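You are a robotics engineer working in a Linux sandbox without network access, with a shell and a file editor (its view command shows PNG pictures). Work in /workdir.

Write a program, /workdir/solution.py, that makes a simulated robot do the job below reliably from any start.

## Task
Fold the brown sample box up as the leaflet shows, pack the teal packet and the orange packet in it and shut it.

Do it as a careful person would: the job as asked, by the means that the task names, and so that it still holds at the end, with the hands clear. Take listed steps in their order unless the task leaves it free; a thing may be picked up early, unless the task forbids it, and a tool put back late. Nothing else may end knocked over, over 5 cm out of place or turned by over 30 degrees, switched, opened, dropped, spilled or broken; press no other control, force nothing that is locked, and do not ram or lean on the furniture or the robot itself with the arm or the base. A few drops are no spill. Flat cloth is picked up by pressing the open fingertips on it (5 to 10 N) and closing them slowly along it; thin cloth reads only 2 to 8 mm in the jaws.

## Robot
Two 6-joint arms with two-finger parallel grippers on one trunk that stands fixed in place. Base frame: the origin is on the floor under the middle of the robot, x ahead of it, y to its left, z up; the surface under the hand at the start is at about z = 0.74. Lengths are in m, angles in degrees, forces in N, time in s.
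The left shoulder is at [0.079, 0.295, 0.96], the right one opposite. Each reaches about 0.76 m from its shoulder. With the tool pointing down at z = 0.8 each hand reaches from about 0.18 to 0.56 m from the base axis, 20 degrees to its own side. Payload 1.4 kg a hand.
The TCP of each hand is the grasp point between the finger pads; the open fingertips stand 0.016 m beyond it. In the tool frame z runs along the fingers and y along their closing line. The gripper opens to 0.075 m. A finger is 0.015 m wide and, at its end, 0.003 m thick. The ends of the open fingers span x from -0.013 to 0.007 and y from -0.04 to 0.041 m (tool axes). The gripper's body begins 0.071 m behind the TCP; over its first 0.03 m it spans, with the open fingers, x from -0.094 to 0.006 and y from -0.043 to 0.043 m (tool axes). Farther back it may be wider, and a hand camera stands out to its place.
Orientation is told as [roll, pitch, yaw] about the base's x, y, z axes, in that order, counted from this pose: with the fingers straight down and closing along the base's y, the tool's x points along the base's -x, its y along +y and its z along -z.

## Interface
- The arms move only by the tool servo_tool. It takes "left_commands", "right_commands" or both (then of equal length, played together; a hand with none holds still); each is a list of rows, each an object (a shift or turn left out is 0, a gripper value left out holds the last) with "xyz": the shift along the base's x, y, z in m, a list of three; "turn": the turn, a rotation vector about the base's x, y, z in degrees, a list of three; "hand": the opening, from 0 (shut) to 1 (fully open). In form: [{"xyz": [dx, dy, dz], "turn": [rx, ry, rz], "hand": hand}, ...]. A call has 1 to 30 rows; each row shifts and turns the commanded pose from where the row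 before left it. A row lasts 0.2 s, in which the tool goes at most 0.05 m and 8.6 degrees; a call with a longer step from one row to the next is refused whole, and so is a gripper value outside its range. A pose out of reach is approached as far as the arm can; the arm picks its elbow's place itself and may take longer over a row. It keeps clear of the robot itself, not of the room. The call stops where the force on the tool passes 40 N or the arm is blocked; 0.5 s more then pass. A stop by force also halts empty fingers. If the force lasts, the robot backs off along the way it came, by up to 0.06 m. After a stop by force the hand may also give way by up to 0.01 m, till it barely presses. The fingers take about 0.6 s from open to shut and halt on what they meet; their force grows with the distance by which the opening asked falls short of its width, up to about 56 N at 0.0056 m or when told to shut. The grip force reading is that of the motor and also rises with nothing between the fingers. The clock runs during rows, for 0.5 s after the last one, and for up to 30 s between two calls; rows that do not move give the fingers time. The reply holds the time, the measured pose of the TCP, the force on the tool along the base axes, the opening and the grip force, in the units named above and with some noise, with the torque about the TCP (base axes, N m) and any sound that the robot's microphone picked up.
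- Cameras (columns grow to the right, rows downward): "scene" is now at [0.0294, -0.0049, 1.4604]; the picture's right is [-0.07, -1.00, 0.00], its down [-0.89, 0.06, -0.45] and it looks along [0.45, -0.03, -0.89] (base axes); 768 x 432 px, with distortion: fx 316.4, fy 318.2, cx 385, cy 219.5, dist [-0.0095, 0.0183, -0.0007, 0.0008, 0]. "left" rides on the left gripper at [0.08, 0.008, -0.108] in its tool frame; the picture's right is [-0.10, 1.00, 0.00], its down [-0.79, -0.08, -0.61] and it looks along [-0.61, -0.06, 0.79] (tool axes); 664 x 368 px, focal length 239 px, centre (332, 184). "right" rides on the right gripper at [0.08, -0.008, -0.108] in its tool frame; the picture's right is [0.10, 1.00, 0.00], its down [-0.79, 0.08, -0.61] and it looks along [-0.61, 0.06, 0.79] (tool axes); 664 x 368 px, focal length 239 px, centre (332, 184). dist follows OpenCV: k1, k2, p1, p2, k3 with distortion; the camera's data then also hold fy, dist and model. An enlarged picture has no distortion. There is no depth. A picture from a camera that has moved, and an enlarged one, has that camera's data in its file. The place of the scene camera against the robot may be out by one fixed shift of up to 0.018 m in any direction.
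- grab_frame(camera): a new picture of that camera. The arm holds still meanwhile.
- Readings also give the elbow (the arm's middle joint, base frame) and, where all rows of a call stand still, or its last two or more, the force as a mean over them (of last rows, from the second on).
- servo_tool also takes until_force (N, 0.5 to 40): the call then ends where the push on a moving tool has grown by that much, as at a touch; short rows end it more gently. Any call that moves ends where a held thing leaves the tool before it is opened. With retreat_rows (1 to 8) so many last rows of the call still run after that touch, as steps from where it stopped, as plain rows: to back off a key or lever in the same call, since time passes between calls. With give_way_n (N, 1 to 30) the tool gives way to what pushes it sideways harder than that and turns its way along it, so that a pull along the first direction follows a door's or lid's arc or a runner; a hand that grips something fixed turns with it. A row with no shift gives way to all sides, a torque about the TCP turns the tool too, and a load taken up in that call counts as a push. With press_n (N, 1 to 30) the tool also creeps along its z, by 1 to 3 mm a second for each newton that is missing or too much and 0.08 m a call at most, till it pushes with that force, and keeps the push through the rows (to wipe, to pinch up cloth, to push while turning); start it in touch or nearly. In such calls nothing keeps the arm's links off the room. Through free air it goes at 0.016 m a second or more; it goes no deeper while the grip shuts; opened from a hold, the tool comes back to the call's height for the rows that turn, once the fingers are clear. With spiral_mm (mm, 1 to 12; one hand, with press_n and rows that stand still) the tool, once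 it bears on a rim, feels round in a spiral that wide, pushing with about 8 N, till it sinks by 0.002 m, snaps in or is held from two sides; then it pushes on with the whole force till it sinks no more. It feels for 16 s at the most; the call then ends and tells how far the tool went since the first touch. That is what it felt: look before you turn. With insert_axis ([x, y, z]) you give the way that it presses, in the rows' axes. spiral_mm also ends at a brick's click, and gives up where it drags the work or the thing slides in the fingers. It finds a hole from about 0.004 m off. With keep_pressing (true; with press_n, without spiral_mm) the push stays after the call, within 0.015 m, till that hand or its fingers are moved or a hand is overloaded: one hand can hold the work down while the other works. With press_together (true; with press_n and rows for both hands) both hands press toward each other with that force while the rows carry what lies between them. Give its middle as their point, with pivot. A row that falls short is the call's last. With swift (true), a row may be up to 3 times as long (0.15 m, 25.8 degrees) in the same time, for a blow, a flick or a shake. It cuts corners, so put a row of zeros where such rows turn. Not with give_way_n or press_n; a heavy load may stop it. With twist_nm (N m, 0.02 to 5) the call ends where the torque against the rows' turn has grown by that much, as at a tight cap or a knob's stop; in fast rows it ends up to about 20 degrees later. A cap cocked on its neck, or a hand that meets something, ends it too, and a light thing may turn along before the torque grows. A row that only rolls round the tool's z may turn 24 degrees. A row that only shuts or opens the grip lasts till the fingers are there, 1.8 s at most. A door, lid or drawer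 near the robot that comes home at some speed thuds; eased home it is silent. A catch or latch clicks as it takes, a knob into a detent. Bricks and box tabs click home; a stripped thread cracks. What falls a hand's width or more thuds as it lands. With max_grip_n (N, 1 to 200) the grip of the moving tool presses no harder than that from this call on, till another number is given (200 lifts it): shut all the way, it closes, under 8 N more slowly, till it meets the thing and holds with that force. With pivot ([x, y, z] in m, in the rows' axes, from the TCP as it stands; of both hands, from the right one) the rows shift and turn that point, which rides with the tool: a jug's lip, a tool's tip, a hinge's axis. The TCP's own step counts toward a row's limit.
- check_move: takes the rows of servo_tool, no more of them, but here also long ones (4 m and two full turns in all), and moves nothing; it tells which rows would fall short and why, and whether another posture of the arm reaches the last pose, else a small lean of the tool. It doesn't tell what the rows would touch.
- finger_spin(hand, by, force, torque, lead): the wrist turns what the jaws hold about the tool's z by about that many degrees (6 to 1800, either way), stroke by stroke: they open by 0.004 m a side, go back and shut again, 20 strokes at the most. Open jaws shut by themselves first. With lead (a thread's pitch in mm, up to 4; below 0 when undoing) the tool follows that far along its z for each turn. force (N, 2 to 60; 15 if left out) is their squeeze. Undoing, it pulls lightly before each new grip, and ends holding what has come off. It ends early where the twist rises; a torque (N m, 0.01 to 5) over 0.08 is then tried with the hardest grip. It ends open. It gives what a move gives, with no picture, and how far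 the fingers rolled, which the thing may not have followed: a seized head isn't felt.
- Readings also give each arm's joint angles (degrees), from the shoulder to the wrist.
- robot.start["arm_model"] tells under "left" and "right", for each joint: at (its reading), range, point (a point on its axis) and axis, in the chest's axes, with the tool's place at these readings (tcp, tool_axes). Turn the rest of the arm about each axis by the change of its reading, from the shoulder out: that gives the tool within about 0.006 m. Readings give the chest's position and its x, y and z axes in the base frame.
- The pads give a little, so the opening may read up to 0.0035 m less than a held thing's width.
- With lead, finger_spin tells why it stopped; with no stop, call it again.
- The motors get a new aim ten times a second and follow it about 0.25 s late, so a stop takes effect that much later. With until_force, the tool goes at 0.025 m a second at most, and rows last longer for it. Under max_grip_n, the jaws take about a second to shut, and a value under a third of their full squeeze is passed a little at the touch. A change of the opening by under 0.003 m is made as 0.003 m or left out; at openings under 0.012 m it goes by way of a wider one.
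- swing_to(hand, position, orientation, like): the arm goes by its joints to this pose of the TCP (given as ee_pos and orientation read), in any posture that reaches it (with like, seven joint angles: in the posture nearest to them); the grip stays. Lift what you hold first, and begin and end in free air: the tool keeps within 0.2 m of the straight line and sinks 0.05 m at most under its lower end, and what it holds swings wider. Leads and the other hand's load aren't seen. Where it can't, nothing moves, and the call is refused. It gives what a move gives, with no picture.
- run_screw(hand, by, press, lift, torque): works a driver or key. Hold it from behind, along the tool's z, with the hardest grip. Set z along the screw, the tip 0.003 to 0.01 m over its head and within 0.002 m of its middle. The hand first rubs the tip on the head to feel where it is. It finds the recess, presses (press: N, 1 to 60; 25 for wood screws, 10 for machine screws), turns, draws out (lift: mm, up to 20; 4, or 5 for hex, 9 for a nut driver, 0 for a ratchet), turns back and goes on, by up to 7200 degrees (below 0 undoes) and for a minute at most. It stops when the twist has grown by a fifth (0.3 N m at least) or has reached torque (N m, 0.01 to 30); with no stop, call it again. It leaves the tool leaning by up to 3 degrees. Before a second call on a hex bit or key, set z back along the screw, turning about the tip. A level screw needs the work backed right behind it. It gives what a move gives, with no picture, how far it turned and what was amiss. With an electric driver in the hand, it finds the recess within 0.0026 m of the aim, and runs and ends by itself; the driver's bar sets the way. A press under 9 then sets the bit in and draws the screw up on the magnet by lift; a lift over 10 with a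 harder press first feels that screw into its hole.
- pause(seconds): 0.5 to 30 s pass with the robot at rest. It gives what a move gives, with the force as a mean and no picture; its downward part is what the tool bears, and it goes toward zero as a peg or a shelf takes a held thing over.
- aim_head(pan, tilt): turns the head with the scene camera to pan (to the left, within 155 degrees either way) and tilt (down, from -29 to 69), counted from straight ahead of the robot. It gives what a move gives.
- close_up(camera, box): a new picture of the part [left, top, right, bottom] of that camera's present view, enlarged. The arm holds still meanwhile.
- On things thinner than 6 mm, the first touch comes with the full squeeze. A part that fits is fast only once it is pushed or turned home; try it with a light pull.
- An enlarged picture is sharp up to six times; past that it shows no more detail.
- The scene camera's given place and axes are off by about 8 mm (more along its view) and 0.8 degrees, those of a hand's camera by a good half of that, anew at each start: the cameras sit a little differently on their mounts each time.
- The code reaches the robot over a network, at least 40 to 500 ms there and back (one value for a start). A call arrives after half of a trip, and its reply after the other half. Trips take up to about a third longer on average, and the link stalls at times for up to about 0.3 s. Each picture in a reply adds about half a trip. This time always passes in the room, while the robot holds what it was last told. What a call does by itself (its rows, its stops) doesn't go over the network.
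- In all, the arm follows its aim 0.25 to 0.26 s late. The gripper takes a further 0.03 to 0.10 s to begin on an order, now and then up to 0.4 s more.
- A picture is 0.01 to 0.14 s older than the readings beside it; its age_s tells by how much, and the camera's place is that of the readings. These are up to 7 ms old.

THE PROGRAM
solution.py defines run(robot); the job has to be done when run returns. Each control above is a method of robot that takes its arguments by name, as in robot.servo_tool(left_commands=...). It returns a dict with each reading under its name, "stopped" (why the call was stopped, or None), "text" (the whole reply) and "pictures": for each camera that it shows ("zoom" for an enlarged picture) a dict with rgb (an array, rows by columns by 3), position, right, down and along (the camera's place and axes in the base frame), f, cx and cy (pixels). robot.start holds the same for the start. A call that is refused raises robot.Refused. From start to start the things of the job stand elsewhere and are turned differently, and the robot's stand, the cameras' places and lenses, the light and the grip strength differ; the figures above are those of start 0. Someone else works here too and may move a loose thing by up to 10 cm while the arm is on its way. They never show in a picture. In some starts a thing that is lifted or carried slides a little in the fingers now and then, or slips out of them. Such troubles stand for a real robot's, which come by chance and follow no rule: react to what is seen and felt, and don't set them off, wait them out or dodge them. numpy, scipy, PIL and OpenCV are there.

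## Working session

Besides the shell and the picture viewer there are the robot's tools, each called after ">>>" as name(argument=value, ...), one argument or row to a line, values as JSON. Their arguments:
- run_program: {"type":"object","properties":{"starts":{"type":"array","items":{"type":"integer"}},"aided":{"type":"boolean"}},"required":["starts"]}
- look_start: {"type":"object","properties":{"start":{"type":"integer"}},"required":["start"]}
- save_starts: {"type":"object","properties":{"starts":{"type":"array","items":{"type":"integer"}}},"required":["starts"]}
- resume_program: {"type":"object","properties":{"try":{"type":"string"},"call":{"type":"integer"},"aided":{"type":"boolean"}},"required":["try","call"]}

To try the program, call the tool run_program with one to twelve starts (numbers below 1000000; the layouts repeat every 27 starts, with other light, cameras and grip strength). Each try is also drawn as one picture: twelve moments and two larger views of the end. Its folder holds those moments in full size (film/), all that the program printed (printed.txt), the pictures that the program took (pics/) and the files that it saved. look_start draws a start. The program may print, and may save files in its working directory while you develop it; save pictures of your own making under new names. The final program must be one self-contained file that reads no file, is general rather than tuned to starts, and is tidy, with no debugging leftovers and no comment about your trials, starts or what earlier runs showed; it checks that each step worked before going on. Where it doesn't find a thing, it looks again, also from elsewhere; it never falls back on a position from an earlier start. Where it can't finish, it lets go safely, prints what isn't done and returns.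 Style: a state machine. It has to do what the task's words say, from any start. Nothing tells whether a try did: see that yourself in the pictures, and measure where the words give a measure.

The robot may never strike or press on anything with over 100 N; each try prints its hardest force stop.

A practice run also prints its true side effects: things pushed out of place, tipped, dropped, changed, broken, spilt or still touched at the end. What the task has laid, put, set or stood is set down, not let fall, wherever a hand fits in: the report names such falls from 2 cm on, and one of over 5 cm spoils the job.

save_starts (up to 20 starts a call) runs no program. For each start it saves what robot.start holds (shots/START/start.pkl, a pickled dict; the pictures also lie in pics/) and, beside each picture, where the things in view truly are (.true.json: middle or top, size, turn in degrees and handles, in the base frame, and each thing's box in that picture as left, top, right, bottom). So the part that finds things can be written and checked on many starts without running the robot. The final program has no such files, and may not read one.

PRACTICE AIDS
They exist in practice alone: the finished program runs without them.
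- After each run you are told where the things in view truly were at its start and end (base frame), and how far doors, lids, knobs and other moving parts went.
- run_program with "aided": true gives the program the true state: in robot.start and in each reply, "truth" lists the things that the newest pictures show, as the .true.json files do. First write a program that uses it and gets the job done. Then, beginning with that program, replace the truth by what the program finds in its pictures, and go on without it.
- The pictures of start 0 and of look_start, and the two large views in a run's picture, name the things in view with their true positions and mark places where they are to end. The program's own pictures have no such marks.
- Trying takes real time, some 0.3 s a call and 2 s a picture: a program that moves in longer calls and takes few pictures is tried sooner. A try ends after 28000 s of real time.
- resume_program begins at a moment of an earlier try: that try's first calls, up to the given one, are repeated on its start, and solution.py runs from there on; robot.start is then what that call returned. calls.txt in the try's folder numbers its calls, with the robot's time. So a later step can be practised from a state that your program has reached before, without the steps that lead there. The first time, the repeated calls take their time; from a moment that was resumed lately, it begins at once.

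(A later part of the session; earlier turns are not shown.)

```bash
cd /workdir; sed -n 300,600p src/i_job.py
```

```text
        ways = [way(arm, name) for name in names for arm in (self.right, self.left)]
        self.overbend(*self.prepare(ways, yaws=yaws), most, dwell, 3 * MM)
        return self.decide

    def raise_wing(self):
        return self.bend_on_lid([n for n in WINGS if self.carton.angles[n] < 35], 105, 115, 0, range(-150, -29, 15))

    def wing_team(self, name, carton):
        """The strokes for folding a wing flat onto the lid and for pressing the lid onto the table meanwhile."""
        end, back = (1 if name == "wing+" else -1), carton.angles["back"]
        keys = [(end * (67.2 + out), 180, z, 0, 0) for out, z in FLATTENING]
        pushes = [Stroke(arm, keys, turn(ACROSS, along) @ turn(ALONG, end * lean) @ axes(-UP, toward(spin)))
                  for along in (0, 15, -15, 30, -30) for lean in (25, 15) for spin in (0, 180, 30, 210, -30, 150)
                  for arm in self.rig.arms]
        holds = [Stroke(arm, [(-end * x, 61.5 + out * toward(a)[0], HOVER + out * toward(a)[1], 0, 0)
                              for a in steps(back + 8, 0, 12)], R)
                 for R in downward((15, 28, 40)) if end * R[0, 2] > 0.1
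                 for arm in self.rig.arms for x, out in ((30, 115), (30, 85))]
        tipped = carton.pitched(61.5, back - carton.tilt)
        frame = tipped.frames["back"]
        spared = tipped.dots([other for other in NAMES if other != name]), tipped.dots()
        push, hold, score = best_team(pushes, holds, frame, self.surroundings(), spared)
        return push, hold, min(score, (frame([0, 0.19, 0])[:2] - self.corner).min() / 0.03)

    def square_wing(self):
        """Fold each wing flat onto the lid, so that it springs back to a little past square."""
        names = [name for name in WINGS if self.carton.angles[name] < SQUARE_WING]
        self.arrange(lambda carton: min(self.wing_team(name, carton)[2] for name in names), range(-165, -14, 15))
        for name in names:
            push, hold, score = self.wing_team(name, self.carton)
            if score < FEASIBLE:
                break
            tipped = self.carton.pitched(61.5, self.carton.angles["back"] - self.carton.tilt)
            self.begin(hold, tipped.frames["back"])
            poses = [pose for pose, _ in hold.on(tipped.frames["back"])]
            self.rig.follow(hold.arm, [*poses, poses[-1] + -(HOVER * MM + PRESS_ON) * UP], 0.2)
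            self.carton = tipped
            self.begin(push, tipped.frames["back"])
            self.look()
            poses = [pose for pose, _ in push.on(self.carton.frames["back"])]
            self.rig.follow(push.arm, poses[:2])
            self.rig.settle(push.arm)
            self.unsure = {name: 30}
            self.rig.follow(push.arm, poses[2:], 0.3)
            self.rig.insist(push.arm, [poses[-1] + -8 * MM * UP], [UP], 0.015)
            self.rig.wait(4 * self.tries["square_wing"] ** 2 + 4)
            self.rig.follow(push.arm, poses[::-1], 0.3)
            self.carton = self.carton.bent({name: 93})
            self.let_go(push.arm, hold.arm)
            self.look(**{name: 8})
        return self.decide

    def bend_flap(self):
        return self.bend_on_lid(["flap"], 100, 104, 0, range(-195, 1, 15))

    def bend_lid(self):
        """Lay the back wall on the table and raise the lid from it by a wing, so that its crease gives."""
        def plan_for(carton):
            back = carton.angles["back"]
            tipped = [carton.bent({"lid": angle}).pitched(61.5, back) for angle in (back, 68, back)]
            return [carton, *tipped, carton.bent({"lid": 38, **dict.fromkeys(WINGS, 100)})]

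        ways = [(pinches(arm, name, [19], end * np.array([0, 15, -15]), end * np.array([45, 30, 60, 15, 0, 75])), plan_for)
                for arm in self.rig.arms for name, end in zip(WINGS, (1, -1))]
        arm, plan = self.prepare(ways, yaws=range(-195, 1, 15))
        self.unsure = {"lid": 30}
        self.lead(arm, *plan[1:3])
        self.rig.wait(15)
        self.lead(arm, plan[3], press=5 * MM)
        self.lead(arm, plan[4], press=MM)
        self.let_go(arm)
        self.carton = self.carton.bent({name: plan[0].angles[name] for name in WINGS})
        self.look(lid=10)
        return self.decide

    def locate(self, colour):
        """Find a packet on the table anew."""
        for arm in self.rig.arms:
            self.park(arm)
        view = self.close_view(self.packets[colour](PACKET_CORNERS * [6, 4, 1]))
        found = find_packet(view, colour)
        if not found:
            raise Trouble(f"the {colour} packet is not to be seen")
        self.packets[colour] = found

    def pick_ups(self, colour, packet, arm, R):
        """The way down onto a packet with the tool's axes at R to it, the easier of its two frames and the rating."""
        stroke = Stroke(arm, [(0, 0, 50, 0, 70), (0, 0, 9 - GRIP_DEPTH, 0, 70)], R)
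        frames = [packet @ Pose(R=turn(UP, half)) for half in (0, 180)]
        around = self.surroundings(but=colour).plus(self.carton.dots())
        return stroke, *easiest(frames, lambda frame, floor: stroke.rate(frame, around, floor))

    def grips_on(self, colour, packet):
        """Each arm and tool axes by which the packet can be taken across its width."""
        grips = [(arm, turn(ACROSS, lean) @ axes(-UP, flip * ACROSS))
                 for lean in (15, 0, 30, -15) for arm in self.rig.arms for flip in (1, -1)]
        return [grip for grip in grips if self.pick_ups(colour, packet, *grip)[2] > 0.4]

    def draw_near(self):
        """Slide a packet that is hard to take toward the nearest place where it is easy, or make room for that."""
        colour = min(self.packets, key=lambda colour: self.packets[colour].p[0])
        packet, around = self.packets[colour], self.surroundings(but=colour).plus(self.carton.dots())
        rest = cKDTree(around.points)

        def rate(shift, _):
            swept = np.vstack([packet(PACKET_CORNERS) + part * shift for part in (0.25, 0.5, 0.75, 1)])
            free = min(rest.query(swept)[0].min(), (swept[:, :2] - self.corner).min()) > 0.012
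            return len(self.grips_on(colour, packet + 0.75 * shift)) if free else -1

        shift, count = easiest([far * toward(way) for far in steps(0.04, 0.24, 0.041) for way in range(0, 360, 20)], rate, 4)
        if count < 1:
            self.arrange(lambda carton: cdist(carton.corners(), [packet.p - 0.1 * ACROSS]).min() / 0.1 - 0.8)
        else:
            self.slide(self.rig.arms, packet, [(0, 0, 9)], capped(shift, 0.1), around, LEAN_ON)
        return self.decide

    def pack(self):
        """Set a packet down in one half of the box, its fingers sliding down close to the wall."""
        halves = [-np.sign(pose.p[0]) for pose in self.packed.values()] or [1, -1]
        ways = {}
        for colour in [colour for colour in COLOURS if colour not in self.packed]:
            self.locate(colour)
            grips = self.grips_on(colour, self.packets[colour])
            if len(grips) > 1:
                ways[colour] = [[Stroke(arm, [(half * x, 5, z, 0, 54) for x, z in SETTING_DOWN], R) for arm, R in grips]
                                for half in halves]
        if not ways:
            return self.draw_near

        def best(carton, options):
            return best_stroke(options, carton.pose, Obstacles(self.corner, self.things).plus(carton.dots(LID_PARTS)), 0.9)

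        def rate(carton):
            score = best(carton, ways[colour][0])[1]
            for later in [options for other in ways if other != colour for options in ways[other][1:]]:
                score = min(score, max(0.5, best(carton, later)[1])) if score > 0.5 else score
            return min(score, max(0.5, self.closing_team(carton)[2])) if score > 0.5 else score

        colour = min(ways, key=lambda colour: np.linalg.norm(self.packets[colour].p - self.carton.pose.p))
        self.arrange(rate, yaws=range(-210, 31, 15))
        put = best(self.carton, ways[colour][0])[0]
        arm = put.arm
        self.pick_up(colour, *self.pick_ups(colour, self.packets[colour], arm, put.R)[:2])
        self.make_way(arm, put.sweep(self.carton.pose))
        obstacles = self.obstacles(arm)
        self.travel(arm, put.on(self.carton.pose)[0][0], None,
                    obstacles.plus(*(obstacles.points + 0.025 * toward(way) for way in range(0, 360, 90))))
        self.look()
        poses = [pose for pose, _ in put.on(self.carton.pose)]
        self.rig.follow(arm, poses[:1])
        self.rig.settle(arm)
        self.rig.follow(arm, poses[1:3], 0.3)
        self.rig.settle(arm, 2 * MM)
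        self.rig.follow(arm, [poses[3] + -3 * MM * UP], GENTLY)
        self.rig.grip(arm, arm.width + 7 * MM)
        self.rig.follow(arm, poses[2::-1], 0.3)
        self.packed[colour] = Pose([put.keys[-1][0] * MM, 5 * MM, 10.5 * MM])
        self.look()
        return self.decide

    def pick_up(self, colour, stroke, frame):
        """Take a packet by its long sides, a little above the table."""
        arm = stroke.arm
        self.begin(stroke, frame)
        self.rig.settle(arm, 3 * MM)
        seen = find_packet(self.rig.view(arm.name), colour)
        if not seen or np.linalg.norm(seen.p - frame.p) > 0.025:
            raise Trouble(f"the {colour} packet is not where it was")
        frame = min((seen @ Pose(R=turn(UP, half)) for half in (0, 180)), key=lambda pose: pose.apart(frame)[1])
        (above, _), (grip, _) = stroke.on(frame)
        self.rig.follow(arm, [above])
        self.rig.settle(arm)
        self.rig.follow(arm, [grip + -13 * MM * UP], 0.2)
        self.rig.follow(arm, [grip + (arm.pose.p[2] - grip.p[2] + 5 * MM) * UP], 0.2)
        self.rig.settle(arm, 2 * MM)
        self.rig.grip(arm, 0.0, max_grip_n=PACKET_GRIP)
        if abs(arm.width - PACKET[0]) > 5 * MM:
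            raise Trouble(f"the fingers did not close on the {colour} packet")
        del self.held[arm], self.packets[colour]
        self.rig.follow(arm, [grip + 0.07 * UP])

    def closing_keys(self, carton):
        """The keys of the hand that cups the lid and back wall, and of the one that stops the box and tucks the flap."""
        now = Carton(Pose(), carton.angles)
        back, lid, flap = (carton.angles[name] for name in ("back", "lid", "flap"))

        def cup(back, lid, out, tilt, off=(0, 0)):
            y, z = now.bent({"back": back, "lid": lid}).on("lid", 0, 109.6 + out, -3)[1:] / MM + off + 35 * toward(tilt)[:2]
            return 0, y, z, tilt, 70

        def paddle(angle, off, tilt):
            return 0, *(now.bent({"back": 87, "lid": 65, "flap": angle}).on("flap", 0, 262.3, -2)[1:] / MM + off), tilt, 0

        stop, hold, low = (0, -67, 36, 48, 0), cup(89, 63, 62, -32), cup(89, 77, 62, -27)
        return [(cup(back, lid, 42, -55, (40, 20)), (0, -90, 46, 48, 0)),
                (cup(back, lid, 42, -55, (12, 0)), stop),
                (cup(52, lid + 7, 40, -52), stop),
                (cup(70, lid + 16, 40, -48), stop),
                (cup(90, 56, 42, -45), stop),
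                (cup(90, 60, 52, -37), stop),
                (hold, (0, -100, 46, 48, 0)),
                (hold, paddle(flap, (-22, -6), 0)),
                (hold, paddle(flap, (-8, -9), 0)),
                (hold, paddle(70, (-3, -8), 5)),
                (hold, paddle(90, (-3, -5), 15)),
                (hold, (0, -42, 63, 24, 0)),
                (low, (0, -36, 61, 24, 0)),
                (low, (0, -85, 66, 24, 0)),
                (cup(89, 83, 64, -22), (0, -100, 75, 24, 0)),
                (cup(89, 83, 64, -22, (20, 45)), (0, -100, 75, 24, 0))]

    def closing_team(self, carton):
        cups, tucks = (strokes(self.rig.arms, keys) for keys in zip(*self.closing_keys(carton)))
        return best_team(cups, tucks, carton.pose, self.surroundings())

    def shut(self):
        """Bring the lid down with its wings inside, then push the flap in behind the front wall."""
        cup, tuck = team = self.team_up(self.closing_team, yaws=range(-210, 31, 15))

        def go(*stages):
            for stage in stages:
                self.rig.together({stroke.arm: stroke.on(frame)[stage] for stroke in team})
                with suppress(Slipped):
                    self.rig.settle(cup.arm, 3 * MM)

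        for stroke in team:
            self.begin(stroke, self.carton.pose)
        self.look()
        frame = self.carton.pose
        go(0)
        self.rig.settle(tuck.arm)
        self.unsure = {"back": 30, "lid": 30, "flap": 20}
        go(*range(1, 8))
        self.carton = self.carton.bent({"back": 89, "lid": 63})
        self.look(back=5, lid=10)
        if self.carton.gape > 38:
            raise Trouble("a wing has caught on the side of the box")
        frame = self.carton.pose
        self.unsure = {"back": 30, "lid": 30, "flap": 20}
        go(*range(7, 11))
        self.rig.insist(tuck.arm, [tuck.on(frame)[11][0]], [frame.R @ turn(ACROSS, 24) @ ALONG], 0.02)
        go(*range(12, 16))
        self.held.clear()
        self.carton = self.carton.bent({"back": 88, "lid": 85, "flap": 90})
        self.look(back=3, lid=10)
        return self.decide

    def press_home(self):
        """Press on the seam between lid and front wall, which stops the fingertips where the lid is flush."""
        keys = [(0, -54, 85, 0, 40), (0, -54, 62, 0, 40)]
        ways = [Stroke(arm, keys, turn(ACROSS, lean) @ axes(-UP, toward(spin)))
                for lean in (0, 10, -10) for arm in self.rig.arms for spin in (10, -10, 170, 190)]
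        stroke, score = best_stroke(ways, self.carton.pose, self.surroundings())
        if score < FEASIBLE:
            raise Trouble("the lid cannot be pressed home")
        self.begin(stroke, self.carton.pose)
        self.look()
        self.rig.follow(stroke.arm, [stroke.on(self.carton.pose)[0][0]])
        self.rig.settle(stroke.arm)
        self.rig.follow(stroke.arm, [stroke.arm.goal + -(36 * MM + LEAN_ON) * UP], GENTLY)
        self.let_go(stroke.arm)
        self.carton = self.carton.bent({"lid": 180 - self.carton.angles["back"]})
        self.look(lid=5)
        return self.decide


def run(robot):
    state = Job(robot).survey
    while state:
        state = state()
```

```bash
cd /workdir; cat dev/harness.py dev/build.py dev/off.py dev/vo.py dev/dry.py dev/x.py; cat /tmp/d.py; ls runs | tail -30
```

```text
# ======================= dev harness
import pickle, sys, types, base64, zlib, traceback, io, time
np.set_printoptions(precision=3, suppress=True, linewidth=220)
TN={'side+':'right side','side-':'left side','front ear+':'right front ear','front ear-':'left front ear','back ear+':'right back ear','back ear-':'left back ear','front':'front wall','top':'wall top','inner':'inner wall','back':'back wall','lid':'lid','flap':'lid flap','wing+':'right lid wing','wing-':'left lid wing'}
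SHORT={n:''.join(w[0] for w in n.rstrip('+-').split())+(n[-1] if n[-1] in '+-' else '') for n in HINGES};SHORT['flap']='fl'
_m=types.ModuleType('sol');sys.modules['sol']=_m
for _k,_v in list(globals().items()):
    if isinstance(_v,type) and _v.__module__==Pose.__module__ and _k!='Pose': _v.__module__='sol';setattr(_m,_k,_v)
Pose.__module__='sol';_m.Pose=Pose
def _getstate(v): return {k:x for k,x in v.__dict__.items() if k not in('tint','card','layers')}
def _setstate(v,d):
    v.__dict__.update(d)
    pic={'rgb':v.rgb,'right':v.R[:,0],'down':v.R[:,1],'along':v.R[:,2],'position':v.position,'f':v.f[0],'fy':v.f[1],'cx':v.middle[0]+.5,'cy':v.middle[1]+.5}
    w=View(pic,v.grey);v.tint,v.card,v.layers=w.tint,w.card,w.layers
View.__getstate__=_getstate;View.__setstate__=_setstate
class Spy:
    def __init__(s,robot,n=0,truth=None):
        s.robot,s.n,s.truth,s.start,s.Refused=robot,n,truth or {},robot.start,robot.Refused;s.fresh=set();s.last=robot.start;s.see(robot.start)
    def see(s,r):
        if 'truth' in r: s.fresh=set()
        for o in r.get('truth',[]): k=o['name'].replace('brown sample box ','');s.truth[k]=o;s.fresh.add(k)
    def __getattr__(s,name):
        def f(**a):
            r=getattr(s.robot,name)(**a);s.n+=1;s.see(r)
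            if 'left_ee_pos' in r: s.last=r
            extra=[l for l in r['text'].split('\n') if any(w in l.lower() for w in('sound','click','thud','reach','short','stop','heard')) and 'stops so far' not in l]
            if r['stopped'] or extra: print('   !!',s.n,name,[e[:70] for e in extra] or r['stopped'])
            return r
        return f
def true_carton(spy,guess):
    T=spy.truth
    if 'brown sample box' not in T: return guess
    ang={n:T[t]['now'] if t in T else guess.angles[n] for n,t in TN.items()}
    b=T['brown sample box'];A=[np.zeros(3)];B=[np.array(b['centre'])];a=[];bb=[]
    for n in('side+','side-','front','back'):
        if TN[n] in spy.fresh:
            o=T[TN[n]];A.append(PANELS[n].pivot);B.append(np.array(o['pivot']));a.append(PANELS[n].axis*.08);bb.append(np.array(o['axis'])*.08)
    if len(A)<3: return Carton.lying(*b['centre'][:2],b['yaw'],ang)
    A,B=np.array(A),np.array(B)
    R=Rotation.align_vectors(np.vstack([B-B.mean(0),bb]),np.vstack([A-A.mean(0),a]))[0].as_matrix()
    p=B.mean(0)-R@A.mean(0)
    if b['tilt']<.7 and p[2]<.7425: return Carton.lying(*p[:2],heading(R[:,0]),ang)
    return Carton(Pose(p,R),ang)
def tell(c): return f"({c.pose.p[0]*1e3:.0f},{c.pose.p[1]*1e3:.0f}) yaw {c.yaw:.1f} "+(f'tilt {c.tilt:.0f} ' if c.tilt>.5 else '')+' '.join(f'{SHORT[n]}={a:.0f}' for n,a in c.angles.items() if abs(a)>1.5 and not(c.angles['inner']>93 and n[0] in 'sfti' and n!='flap' or c.angles['back']>25 and 'ear' in n))
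JOB=[None]
def T(): return tell(true_carton(JOB[0].rig.robot,JOB[0].carton)) if JOB[0].rig.robot.truth else ''
def say(*a): print(f' [{JOB[0].rig.robot.n}]',*a)
def after(cls,name,f):
    old=getattr(cls,name)
    def new(self,*a,**k):
        r=old(self,*a,**k);f(self,r,*a,**k);return r
    new.__name__=name;setattr(cls,name,new)
_take=Bench.take
def take(s,r,*a,**k): say('pinch',r.arm.name,r.name,r.choice);return _take(s,r,*a,**k)
Bench.take=take
_carry=Bench.carry
def carry(s,goal): say('carry to',goal.pose.p[:2],round(goal.yaw));_carry(s,goal)
Bench.carry=carry
after(Rig,'wait',lambda s,r,t:say('held',t,T()))
after(Rig,'insist',lambda s,r,arm,p,*a,**k:say('insist',((arm.pose.p-p[-1].p)@JOB[0].carton.pose.R/MM).round(),'lead',round(np.linalg.norm(arm.goal.p-p[-1].p)/MM),T()))
def _cal_done(c):
    v=c.state*c.DOUBT
    print('  cal',len(c.sightings),'L',v[:6].round(1),(v[6:9]*1e3).round(1),'R',v[12:18].round(1),(v[18:21]*1e3).round(1),'head',(v[24:27]*1e3).round(1),'miss',np.linalg.norm(c.misfit(c.state)[33:].reshape(-1,6),axis=1).round(1))
CAL=[None]
after(Job,'calibrate',lambda s,r:(_cal_done(CAL[0]),say('blank',tell(s.carton),'| T',T()),pickle.dump((CAL[0].sightings,CAL[0].state,true_carton(s.rig.robot,s.carton)),open('cal.pkl','wb'))))
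def hands(job):
    for a in job.rig.arms:
        print('    ',a.name[0],'err',((a.pose.p-a.goal.p)*1e3).round(1),np.degrees(twist_of(a.pose.R@a.goal.R.T)).round(1),'w',a.width,'F',job.rig.robot.last[a.name+'_contact_force'])
_measure=Job.measure
def measure(job,views,*a,**k):
    spy=job.rig.robot;t=true_carton(spy,job.carton)
    pickle.dump((views,job.carton,a,k,t,set(spy.fresh)),open(f'obs_{spy.n:04d}.pkl','wb'))
    if USE_TRUTH:
        print(f' [{spy.n}] look: expected',tell(job.carton),'\n        truth   ',tell(t));return t
    c=_measure(job,views,*a,**k)
    print(f' [{spy.n}] look: seen ',tell(c),'\n        truth',tell(t) if spy.truth else '');return c
Job.measure=measure
if FAST:
    def look(job,*a,**k):
        t=true_carton(job.rig.robot,job.carton);d=t.pose.apart(job.carton.pose)
        print(f' [{job.rig.robot.n}] look d={d[0]*1e3:.0f}mm',tell(t));job.carton=t
    Job.look=look
_cal=Calibration.__init__
def cal_init(s,rig,carton):
    if USE_TRUTH:
        T=rig.robot.truth['brown sample box'];carton=TRUE0[0];s.DOUBT=np.r_[s.DOUBT[:30],.0005,.0005,.2]
    _cal(s,rig,carton);CAL[0]=s
Calibration.__init__=cal_init
TRUE0=[None]
def save(job,label):
    spy=job.rig.robot;job.rig.robot=None;ov=job.overview
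    if ov is not None:
        job.overview=types.SimpleNamespace(**{k:getattr(ov,k) for k in('camera','position','R','f','middle','size')})
    pickle.dump((job,label,spy.n,spy.truth),open(f'ck_{spy.n:04d}_{label}.pkl','wb'));job.rig.robot=spy;job.overview=ov
    print(f"=== {spy.n} t={spy.last['time_s']:.0f} {label}")
def load(robot):
    job,label,n,truth=pickle.loads(zlib.decompress(base64.b64decode(RESUME)));job.rig.robot=Spy(robot,n,truth)
    ov=View.__new__(View);ov.__dict__.update(job.overview.__dict__);job.overview=ov
    fresh=Job(robot)
    for k,v in fresh.__dict__.items(): job.__dict__.setdefault(k,v)
    for k,v in fresh.rig.__dict__.items(): job.rig.__dict__.setdefault(k,v)
    return job,label
def run(robot):
    if RESUME: job,label=load(robot);state=getattr(job,GOTO or label)
    else:
        job=Job(Spy(robot));state=job.survey
        if USE_TRUTH: TRUE0[0]=true_carton(job.rig.robot,Carton.lying(0,0,0))
    JOB[0]=job
    try:
        while state:
            state=state()
            if state!=job.decide: save(job,state.__name__ if state else 'end')
            if state and state.__name__==STOP: break
    except Exception:
        e=sys.exc_info();print('FAIL',repr(e[1])[:200],[f'{f.name}:{f.lineno}' for f in traceback.extract_tb(e[2])][1:]);hands(job)
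_settle=Rig.settle
def settle(rig,arm,within=1.0*MM):
    _settle(rig,arm,within);d,a=arm.pose.apart(arm.goal)
    if d>within+1.5*MM: print(f'   ?? settle {arm.name} left {d*1e3:.1f}mm {a:.1f}deg',(arm.joints-arm.wanted).round(1))
Rig.settle=settle
#!/usr/bin/env python3
"""build.py [final] [truth] [ck=FILE] [goto=STATE] [stop=STATE] [x=EXTRA.py]"""
import sys,glob,base64,zlib
a=dict((x.split('=')+[True])[:2] for x in sys.argv[1:])
s=''.join(open(f).read() for f in sorted(glob.glob('/workdir/src/*.py')))
if 'final' not in a:
    r=base64.b64encode(zlib.compress(open(glob.glob(a['ck'])[0],'rb').read())).decode() if 'ck' in a else None
    s+=f"\nUSE_TRUTH={'truth' in a}\nFAST={'fast' in a}\nRESUME={r!r}\nGOTO={a.get('goto')!r}\nSTOP={a.get('stop')!r}\n"+open('/workdir/dev/harness.py').read()
    if 'x' in a: s+='\n'+open(a['x']).read()
compile(s,'solution.py','exec');open('/workdir/solution.py','w').write(s)
"""offline: whole program + harness, with checkpoints"""
import glob,pickle,sys,json,time
for f in sorted(glob.glob('/workdir/src/*.py')): exec(compile(open(f).read(),f,'exec'))
USE_TRUTH=True;FAST=False;RESUME=GOTO=STOP=None
exec(compile(open('/workdir/dev/harness.py').read(),'harness','exec'))
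st0=pickle.load(open('/workdir/shots/0/start.pkl','rb'));L,Rt=Arm('left',st0),Arm('right',st0)
def ck(f): return pickle.load(open(glob.glob('/workdir/runs/'+f+'*')[0],'rb'))[0]
def obs(f): return pickle.load(open(glob.glob('/workdir/runs/'+f+'*')[0],'rb'))
def draw(carton,view,col=(0,255,0),im=None,k=1):
    if im is None: im=cv2.resize(view.rgb[...,::-1].copy(),None,fx=k,fy=k)
    o=Outline(carton,view)
    for p,n,t,a,b,fr in zip(o.pixels,o.normal,o.tangent,o.inner,o.outer,o.free):
        for d in {a,b}:
            q=(p+n*d+.5)*k-.5
            cv2.line(im,tuple(np.int32((q-t*1.5)*16)),tuple(np.int32((q+t*1.5)*16)),col if fr else (255,255,0),1,cv2.LINE_AA,4)
    return im
def mont(ims,cols,f='/workdir/pics/m.png',size=None):
    size=size or ims[0].shape[1::-1]
    ims=[cv2.resize(i,size,interpolation=cv2.INTER_AREA) for i in ims];ims+=[np.zeros_like(ims[0])]*(-len(ims)%cols)
    cv2.imwrite(f,np.vstack([np.hstack(ims[k:k+cols]) for k in range(0,len(ims),cols)]))
def posed(arm,pose,w=PINCHED):
    a=Arm(arm.name,st0);a.joints=a.wanted=a.joints_for(pose);a.pose=pose;a.width=a.opening=w;return a
def bodies(arm,pose,w=PINCHED): return np.vstack(arm.bodies(arm.joints_for(pose),w))
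def fmt(r): return '   --    ' if r[0] is None else f'{r[1]:5.2f} '+str(r[0].choice).replace(' ','')
def cyl(x,y,r=.028,h=.055): return np.array([[x+r*np.cos(a),y+r*np.sin(a),TABLE+z] for a in np.arange(0,6.28,.5) for z in(.01,.03,h)])
exec(open('/workdir/dev/off.py').read())
ims=[]
for f in sys.argv[1:]:
    views,exp,a,k,t,fresh=obs(f);print(f,'T',tell(t))
    for v in views:
        c=refine(t,[v],{'shift':.02,'turn':(1,1,5)},(16,10,6,4,3,2,1.5))[0]
        print('  ',v.arm.name if v.arm else 'scene',((c.pose.p-t.pose.p)*1e3).round(1),np.degrees(twist_of(c.pose.R@t.pose.R.T)).round(1),np.round(agreement(t,[v]),2),np.round(agreement(c,[v]),2))
        ims.append(draw(t,v))
mont(ims,3,size=(664,368))
"""dry.py LAYOUTS: planning only, perfect robot"""
exec(open('/workdir/dev/off.py').read())
import signal
def drive(rig,paths,pace=1,openings=None):
    for arm,path in paths.items():
        arm.wanted=arm.joints=path[-1];arm.pose=arm.goal
        if openings and arm in openings: arm.opening=arm.width=openings[arm]
    rig.robot.n+=1
Rig.drive=drive;Rig.settle=lambda *a:None;Rig.wait=lambda *a:None;Rig.insist=lambda s,arm,pose,*a,**k:s.follow(arm,pose)
def grip(rig,arm,o,**k):
    arm.opening=arm.width=o;h=JOB[0].held.get(arm)
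    if o==0 and k: arm.width=.048 if k['max_grip_n']<20 else .0085 if h.name=='front' else .002;rig.clicks+=2
Rig.grip=grip
rng=np.random.default_rng(1)
def look(job,**k):
    c=job.carton
    if c.tilt<1 and not job.held: job.carton=Carton.lying(*(c.pose.p[:2]+rng.normal(0,.003,2)),c.yaw+rng.normal(0,1.2),c.angles)
Job.look=look;Job.locate=lambda s,c:None
Rig.view=lambda *a:None
def find_packet(v,colour,*a): return JOB[0].packets.get(colour)
_slide=Job.slide
def slide(s,arms,frame,spots,shift,*a):
    r=_slide(s,arms,frame,spots,shift,*a)
    for c,p in s.packets.items():
        if p is frame: s.packets[c]=p+.8*shift;LOG.append('DRAG')
    return r
Job.slide=slide
LOG=[]
def say(*a):
    if a[0]=='carry to': LOG.append(f'>({a[1][0]*100:.0f},{a[1][1]*100:.0f},{a[2]})')
    elif a[0]=='pinch': LOG.append(a[1][0].upper())
def T(): return ''
AB=dict(first_side='s1',second_side='s2',square_side='sq',turn_ear='ear',raise_front='fr',lock_front='lock',raise_back='bk',raise_wing='w',square_wing='W',bend_flap='fl',bend_lid='lid')
def dry(k):
    job=pickle.load(open(f'/workdir/dev/stock/{k}.pkl','rb'));JOB[0]=job;LOG.clear();job.rig.robot=types.SimpleNamespace(n=0)
    for k_,v in Job(types.SimpleNamespace(start=st0)).__dict__.items(): job.__dict__.setdefault(k_,v)
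    t0=time.time();n=0;st=job.decide
    try:
        while n<45:
            st=job.decide() if st==job.decide else st;n+=1;job.tries[st and st.__name__]+=1
            if not st: break
            LOG.append(' '+AB.get(st.__name__,st.__name__)+':');t=time.time();st=st()
            if time.time()-t>25: LOG.append(f'[{time.time()-t:.0f}s]')
        else: LOG.append(' LOOP')
    except Trouble as e:
        LOG.append(f' FAIL {e} {[f.name for f in traceback.extract_tb(sys.exc_info()[2])][1:]} {tell(job.carton)}');pickle.dump(job,open(f'/tmp/dry_{k}.pkl','wb'))
    print(k,np.round(job.corner,2),''.join(LOG),f'| {time.time()-t0:.0f}s carries {sum(l[0]==">" for l in LOG)}',flush=True)
if __name__=='__main__':
    for k in sys.argv[1:]: dry(int(k))
def tr(rig,r,arm,*a,**k):
    if JOB[0].carton.angles['inner']>100:
        c=true_carton(rig.robot,JOB[0].carton);f=lambda p:(c.pose.inverse()(p([0,0,TIP]))/MM).round()
        say(arm.name,f(arm.pose),f(arm.goal),[round(c.angles[n]) for n in ('front','top','inner')],np.round(np.array(rig.robot.last[arm.name+'_contact_force'])@c.pose.R),round(c.tilt),arm.width,rig.robot.last[arm.name+'_grip_force'])
after(Rig,'follow',tr);after(Rig,'grip',tr)
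exec(open('/workdir/dev/off.py').read())
def fitq(t,v,sig):
    arm=v.arm;d=np.zeros(6)
    for reach in (12,8,5,3,2,1.5,1.5):
        v.place(arm.pose_of(v.joints+d)@v.given@arm.mount);o=Outline(t,v)
        if len(o.ids)<30: return None
        sh,tr=o.pull(v,reach);sl=o.slopes(v);base=arm.pose_of(v.joints+d).inverse()
        J=np.column_stack([-(((arm.pose_of(v.joints+d+e*.1)@base)(o.place)-o.place)*sl).sum(1)*10 for e in np.eye(6)])
        w=tr/(2+.3*reach**2);H=J.T@(J*w[:,None])+np.diag(sig**-2.)
        d=d+np.linalg.solve(H,J.T@(sh*w)-d/sig**2)
    return d,np.sqrt(np.diag(np.linalg.inv(H)))
rows=[]
for f in sorted(glob.glob('/workdir/runs/065_start5/obs_*'))[:-1]+sorted(glob.glob('/workdir/runs/064_start0/obs_*'))[::2]:
    views,exp,a,k,t,fresh=pickle.load(open(f,'rb'));out=f[-20:-13]+f[-8:-4]
    c=refine(t,views[:1],{'shift':(.02,.02,0),'turn':(0,0,5)},(16,10,6,4,3,2,1.5))[0]
    out+=f' S {((c.pose.p-t.pose.p)*1e3)[:2].round(1)} {c.yaw-t.yaw:.1f} {agreement(c,views[:1])[0]:.2f}/{agreement(c,views[:1])[1]:.0f}'
    for v in views[1:]:
        if np.linalg.norm(v.position-t.pose.p)>.45: continue
        a0=agreement(t,[v])[0];r=fitq(t,v,np.ones(6)*1.0)
        if r: out+=f' | {v.arm.name[0]} {((v.arm.pose_of(v.joints+r[0]).p-v.arm.pose_of(v.joints).p)*1e3).round().astype(int)} {a0:.2f}>{agreement(t,[v])[0]:.2f}';rows.append(r[0])
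    print(out)
print(np.mean(rows,0),np.std(rows,0))
043_start0
044_start0
045_start0
046_start0
047_start0
048_start0
049_start0
050_start0
051_start0
052_start0
053_start0
054_start0
055_start0
056_start0
057_start0
058_start0
059_start0
060_start0
061_start0
062_start0
063_start0
064_start0
065_start1
065_start5
066_start5
067_start5
068_start5
069_start5
070_start5
071_start5
```

```bash
cd /workdir; (for k in 0 3 4 8 9 11 15 23 26; do OMP_NUM_THREADS=1 python3 dev/dry.py $k; done > /tmp/dry1.txt 2>&1 &) ; ls runs/065_start5 runs/064_start0 runs/065_start1 runs/071_start5 | head -150; cat runs/065_start1/printed.txt | tail -20
```

```text
runs/064_start0:
calls.txt
ck_0511_square_wing.pkl
ck_0557_lay_flat.pkl
ck_0574_bend_flap.pkl
ck_0610_bend_lid.pkl
ck_0649_pack.pkl
ck_0719_pack.pkl
ck_0760_shut.pkl
ck_0809_end.pkl
film
film.png
obs_0518.pkl
obs_0534.pkl
obs_0541.pkl
obs_0557.pkl
obs_0562.pkl
obs_0574.pkl
obs_0579.pkl
obs_0593.pkl
obs_0598.pkl
obs_0610.pkl
obs_0615.pkl
obs_0629.pkl
obs_0634.pkl
obs_0649.pkl
obs_0661.pkl
obs_0675.pkl
obs_0681.pkl
obs_0691.pkl
obs_0708.pkl
obs_0719.pkl
obs_0748.pkl
obs_0760.pkl
obs_0766.pkl
obs_0786.pkl
obs_0809.pkl
pics
printed.txt
solution.py

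runs/065_start1:
calls.txt
ck_0006_calibrate.pkl
film
film.png
pics
printed.txt
solution.py

runs/065_start5:
cal.pkl
calls.txt
ck_0006_calibrate.pkl
ck_0049_first_side.pkl
ck_0059_first_side.pkl
ck_0076_second_side.pkl
ck_0112_square_side.pkl
ck_0131_square_side.pkl
ck_0171_turn_ear.pkl
ck_0195_turn_ear.pkl
ck_0218_turn_ear.pkl
ck_0237_turn_ear.pkl
ck_0273_raise_front.pkl
ck_0289_lock_front.pkl
ck_0329_lay_flat.pkl
film
film.png
obs_0059.pkl
obs_0064.pkl
obs_0076.pkl
obs_0081.pkl
obs_0091.pkl
obs_0095.pkl
obs_0112.pkl
obs_0118.pkl
obs_0131.pkl
obs_0136.pkl
obs_0148.pkl
obs_0153.pkl
obs_0171.pkl
obs_0177.pkl
obs_0195.pkl
obs_0200.pkl
obs_0218.pkl
obs_0223.pkl
obs_0237.pkl
obs_0242.pkl
obs_0251.pkl
obs_0257.pkl
obs_0273.pkl
obs_0278.pkl
obs_0289.pkl
obs_0295.pkl
obs_0329.pkl
pics
printed.txt
solution.py

runs/071_start5:
calls.txt
ck_0347_raise_back.pkl
film
film.png
pics
printed.txt
solution.py
=== 6 t=5 calibrate
FAIL Trouble('servo_tool was refused: 1.0026666666666668 is not a number from 0 to 1') ['new:2058', 'calibrate:1520', 'travel:1262', 'drive:948', 'play:916', 'call:904']
     l err [-99.2 459.3 106.2] [ 30.9  18.5 -19.9] w 0.0752 F [3.9, 2.3, 1.0]
     r err [ 3.5 -4.  -2.7] [-0.5  0.3 -0.2] w 0.0752 F [4.2, -2.8, 0.7]
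```

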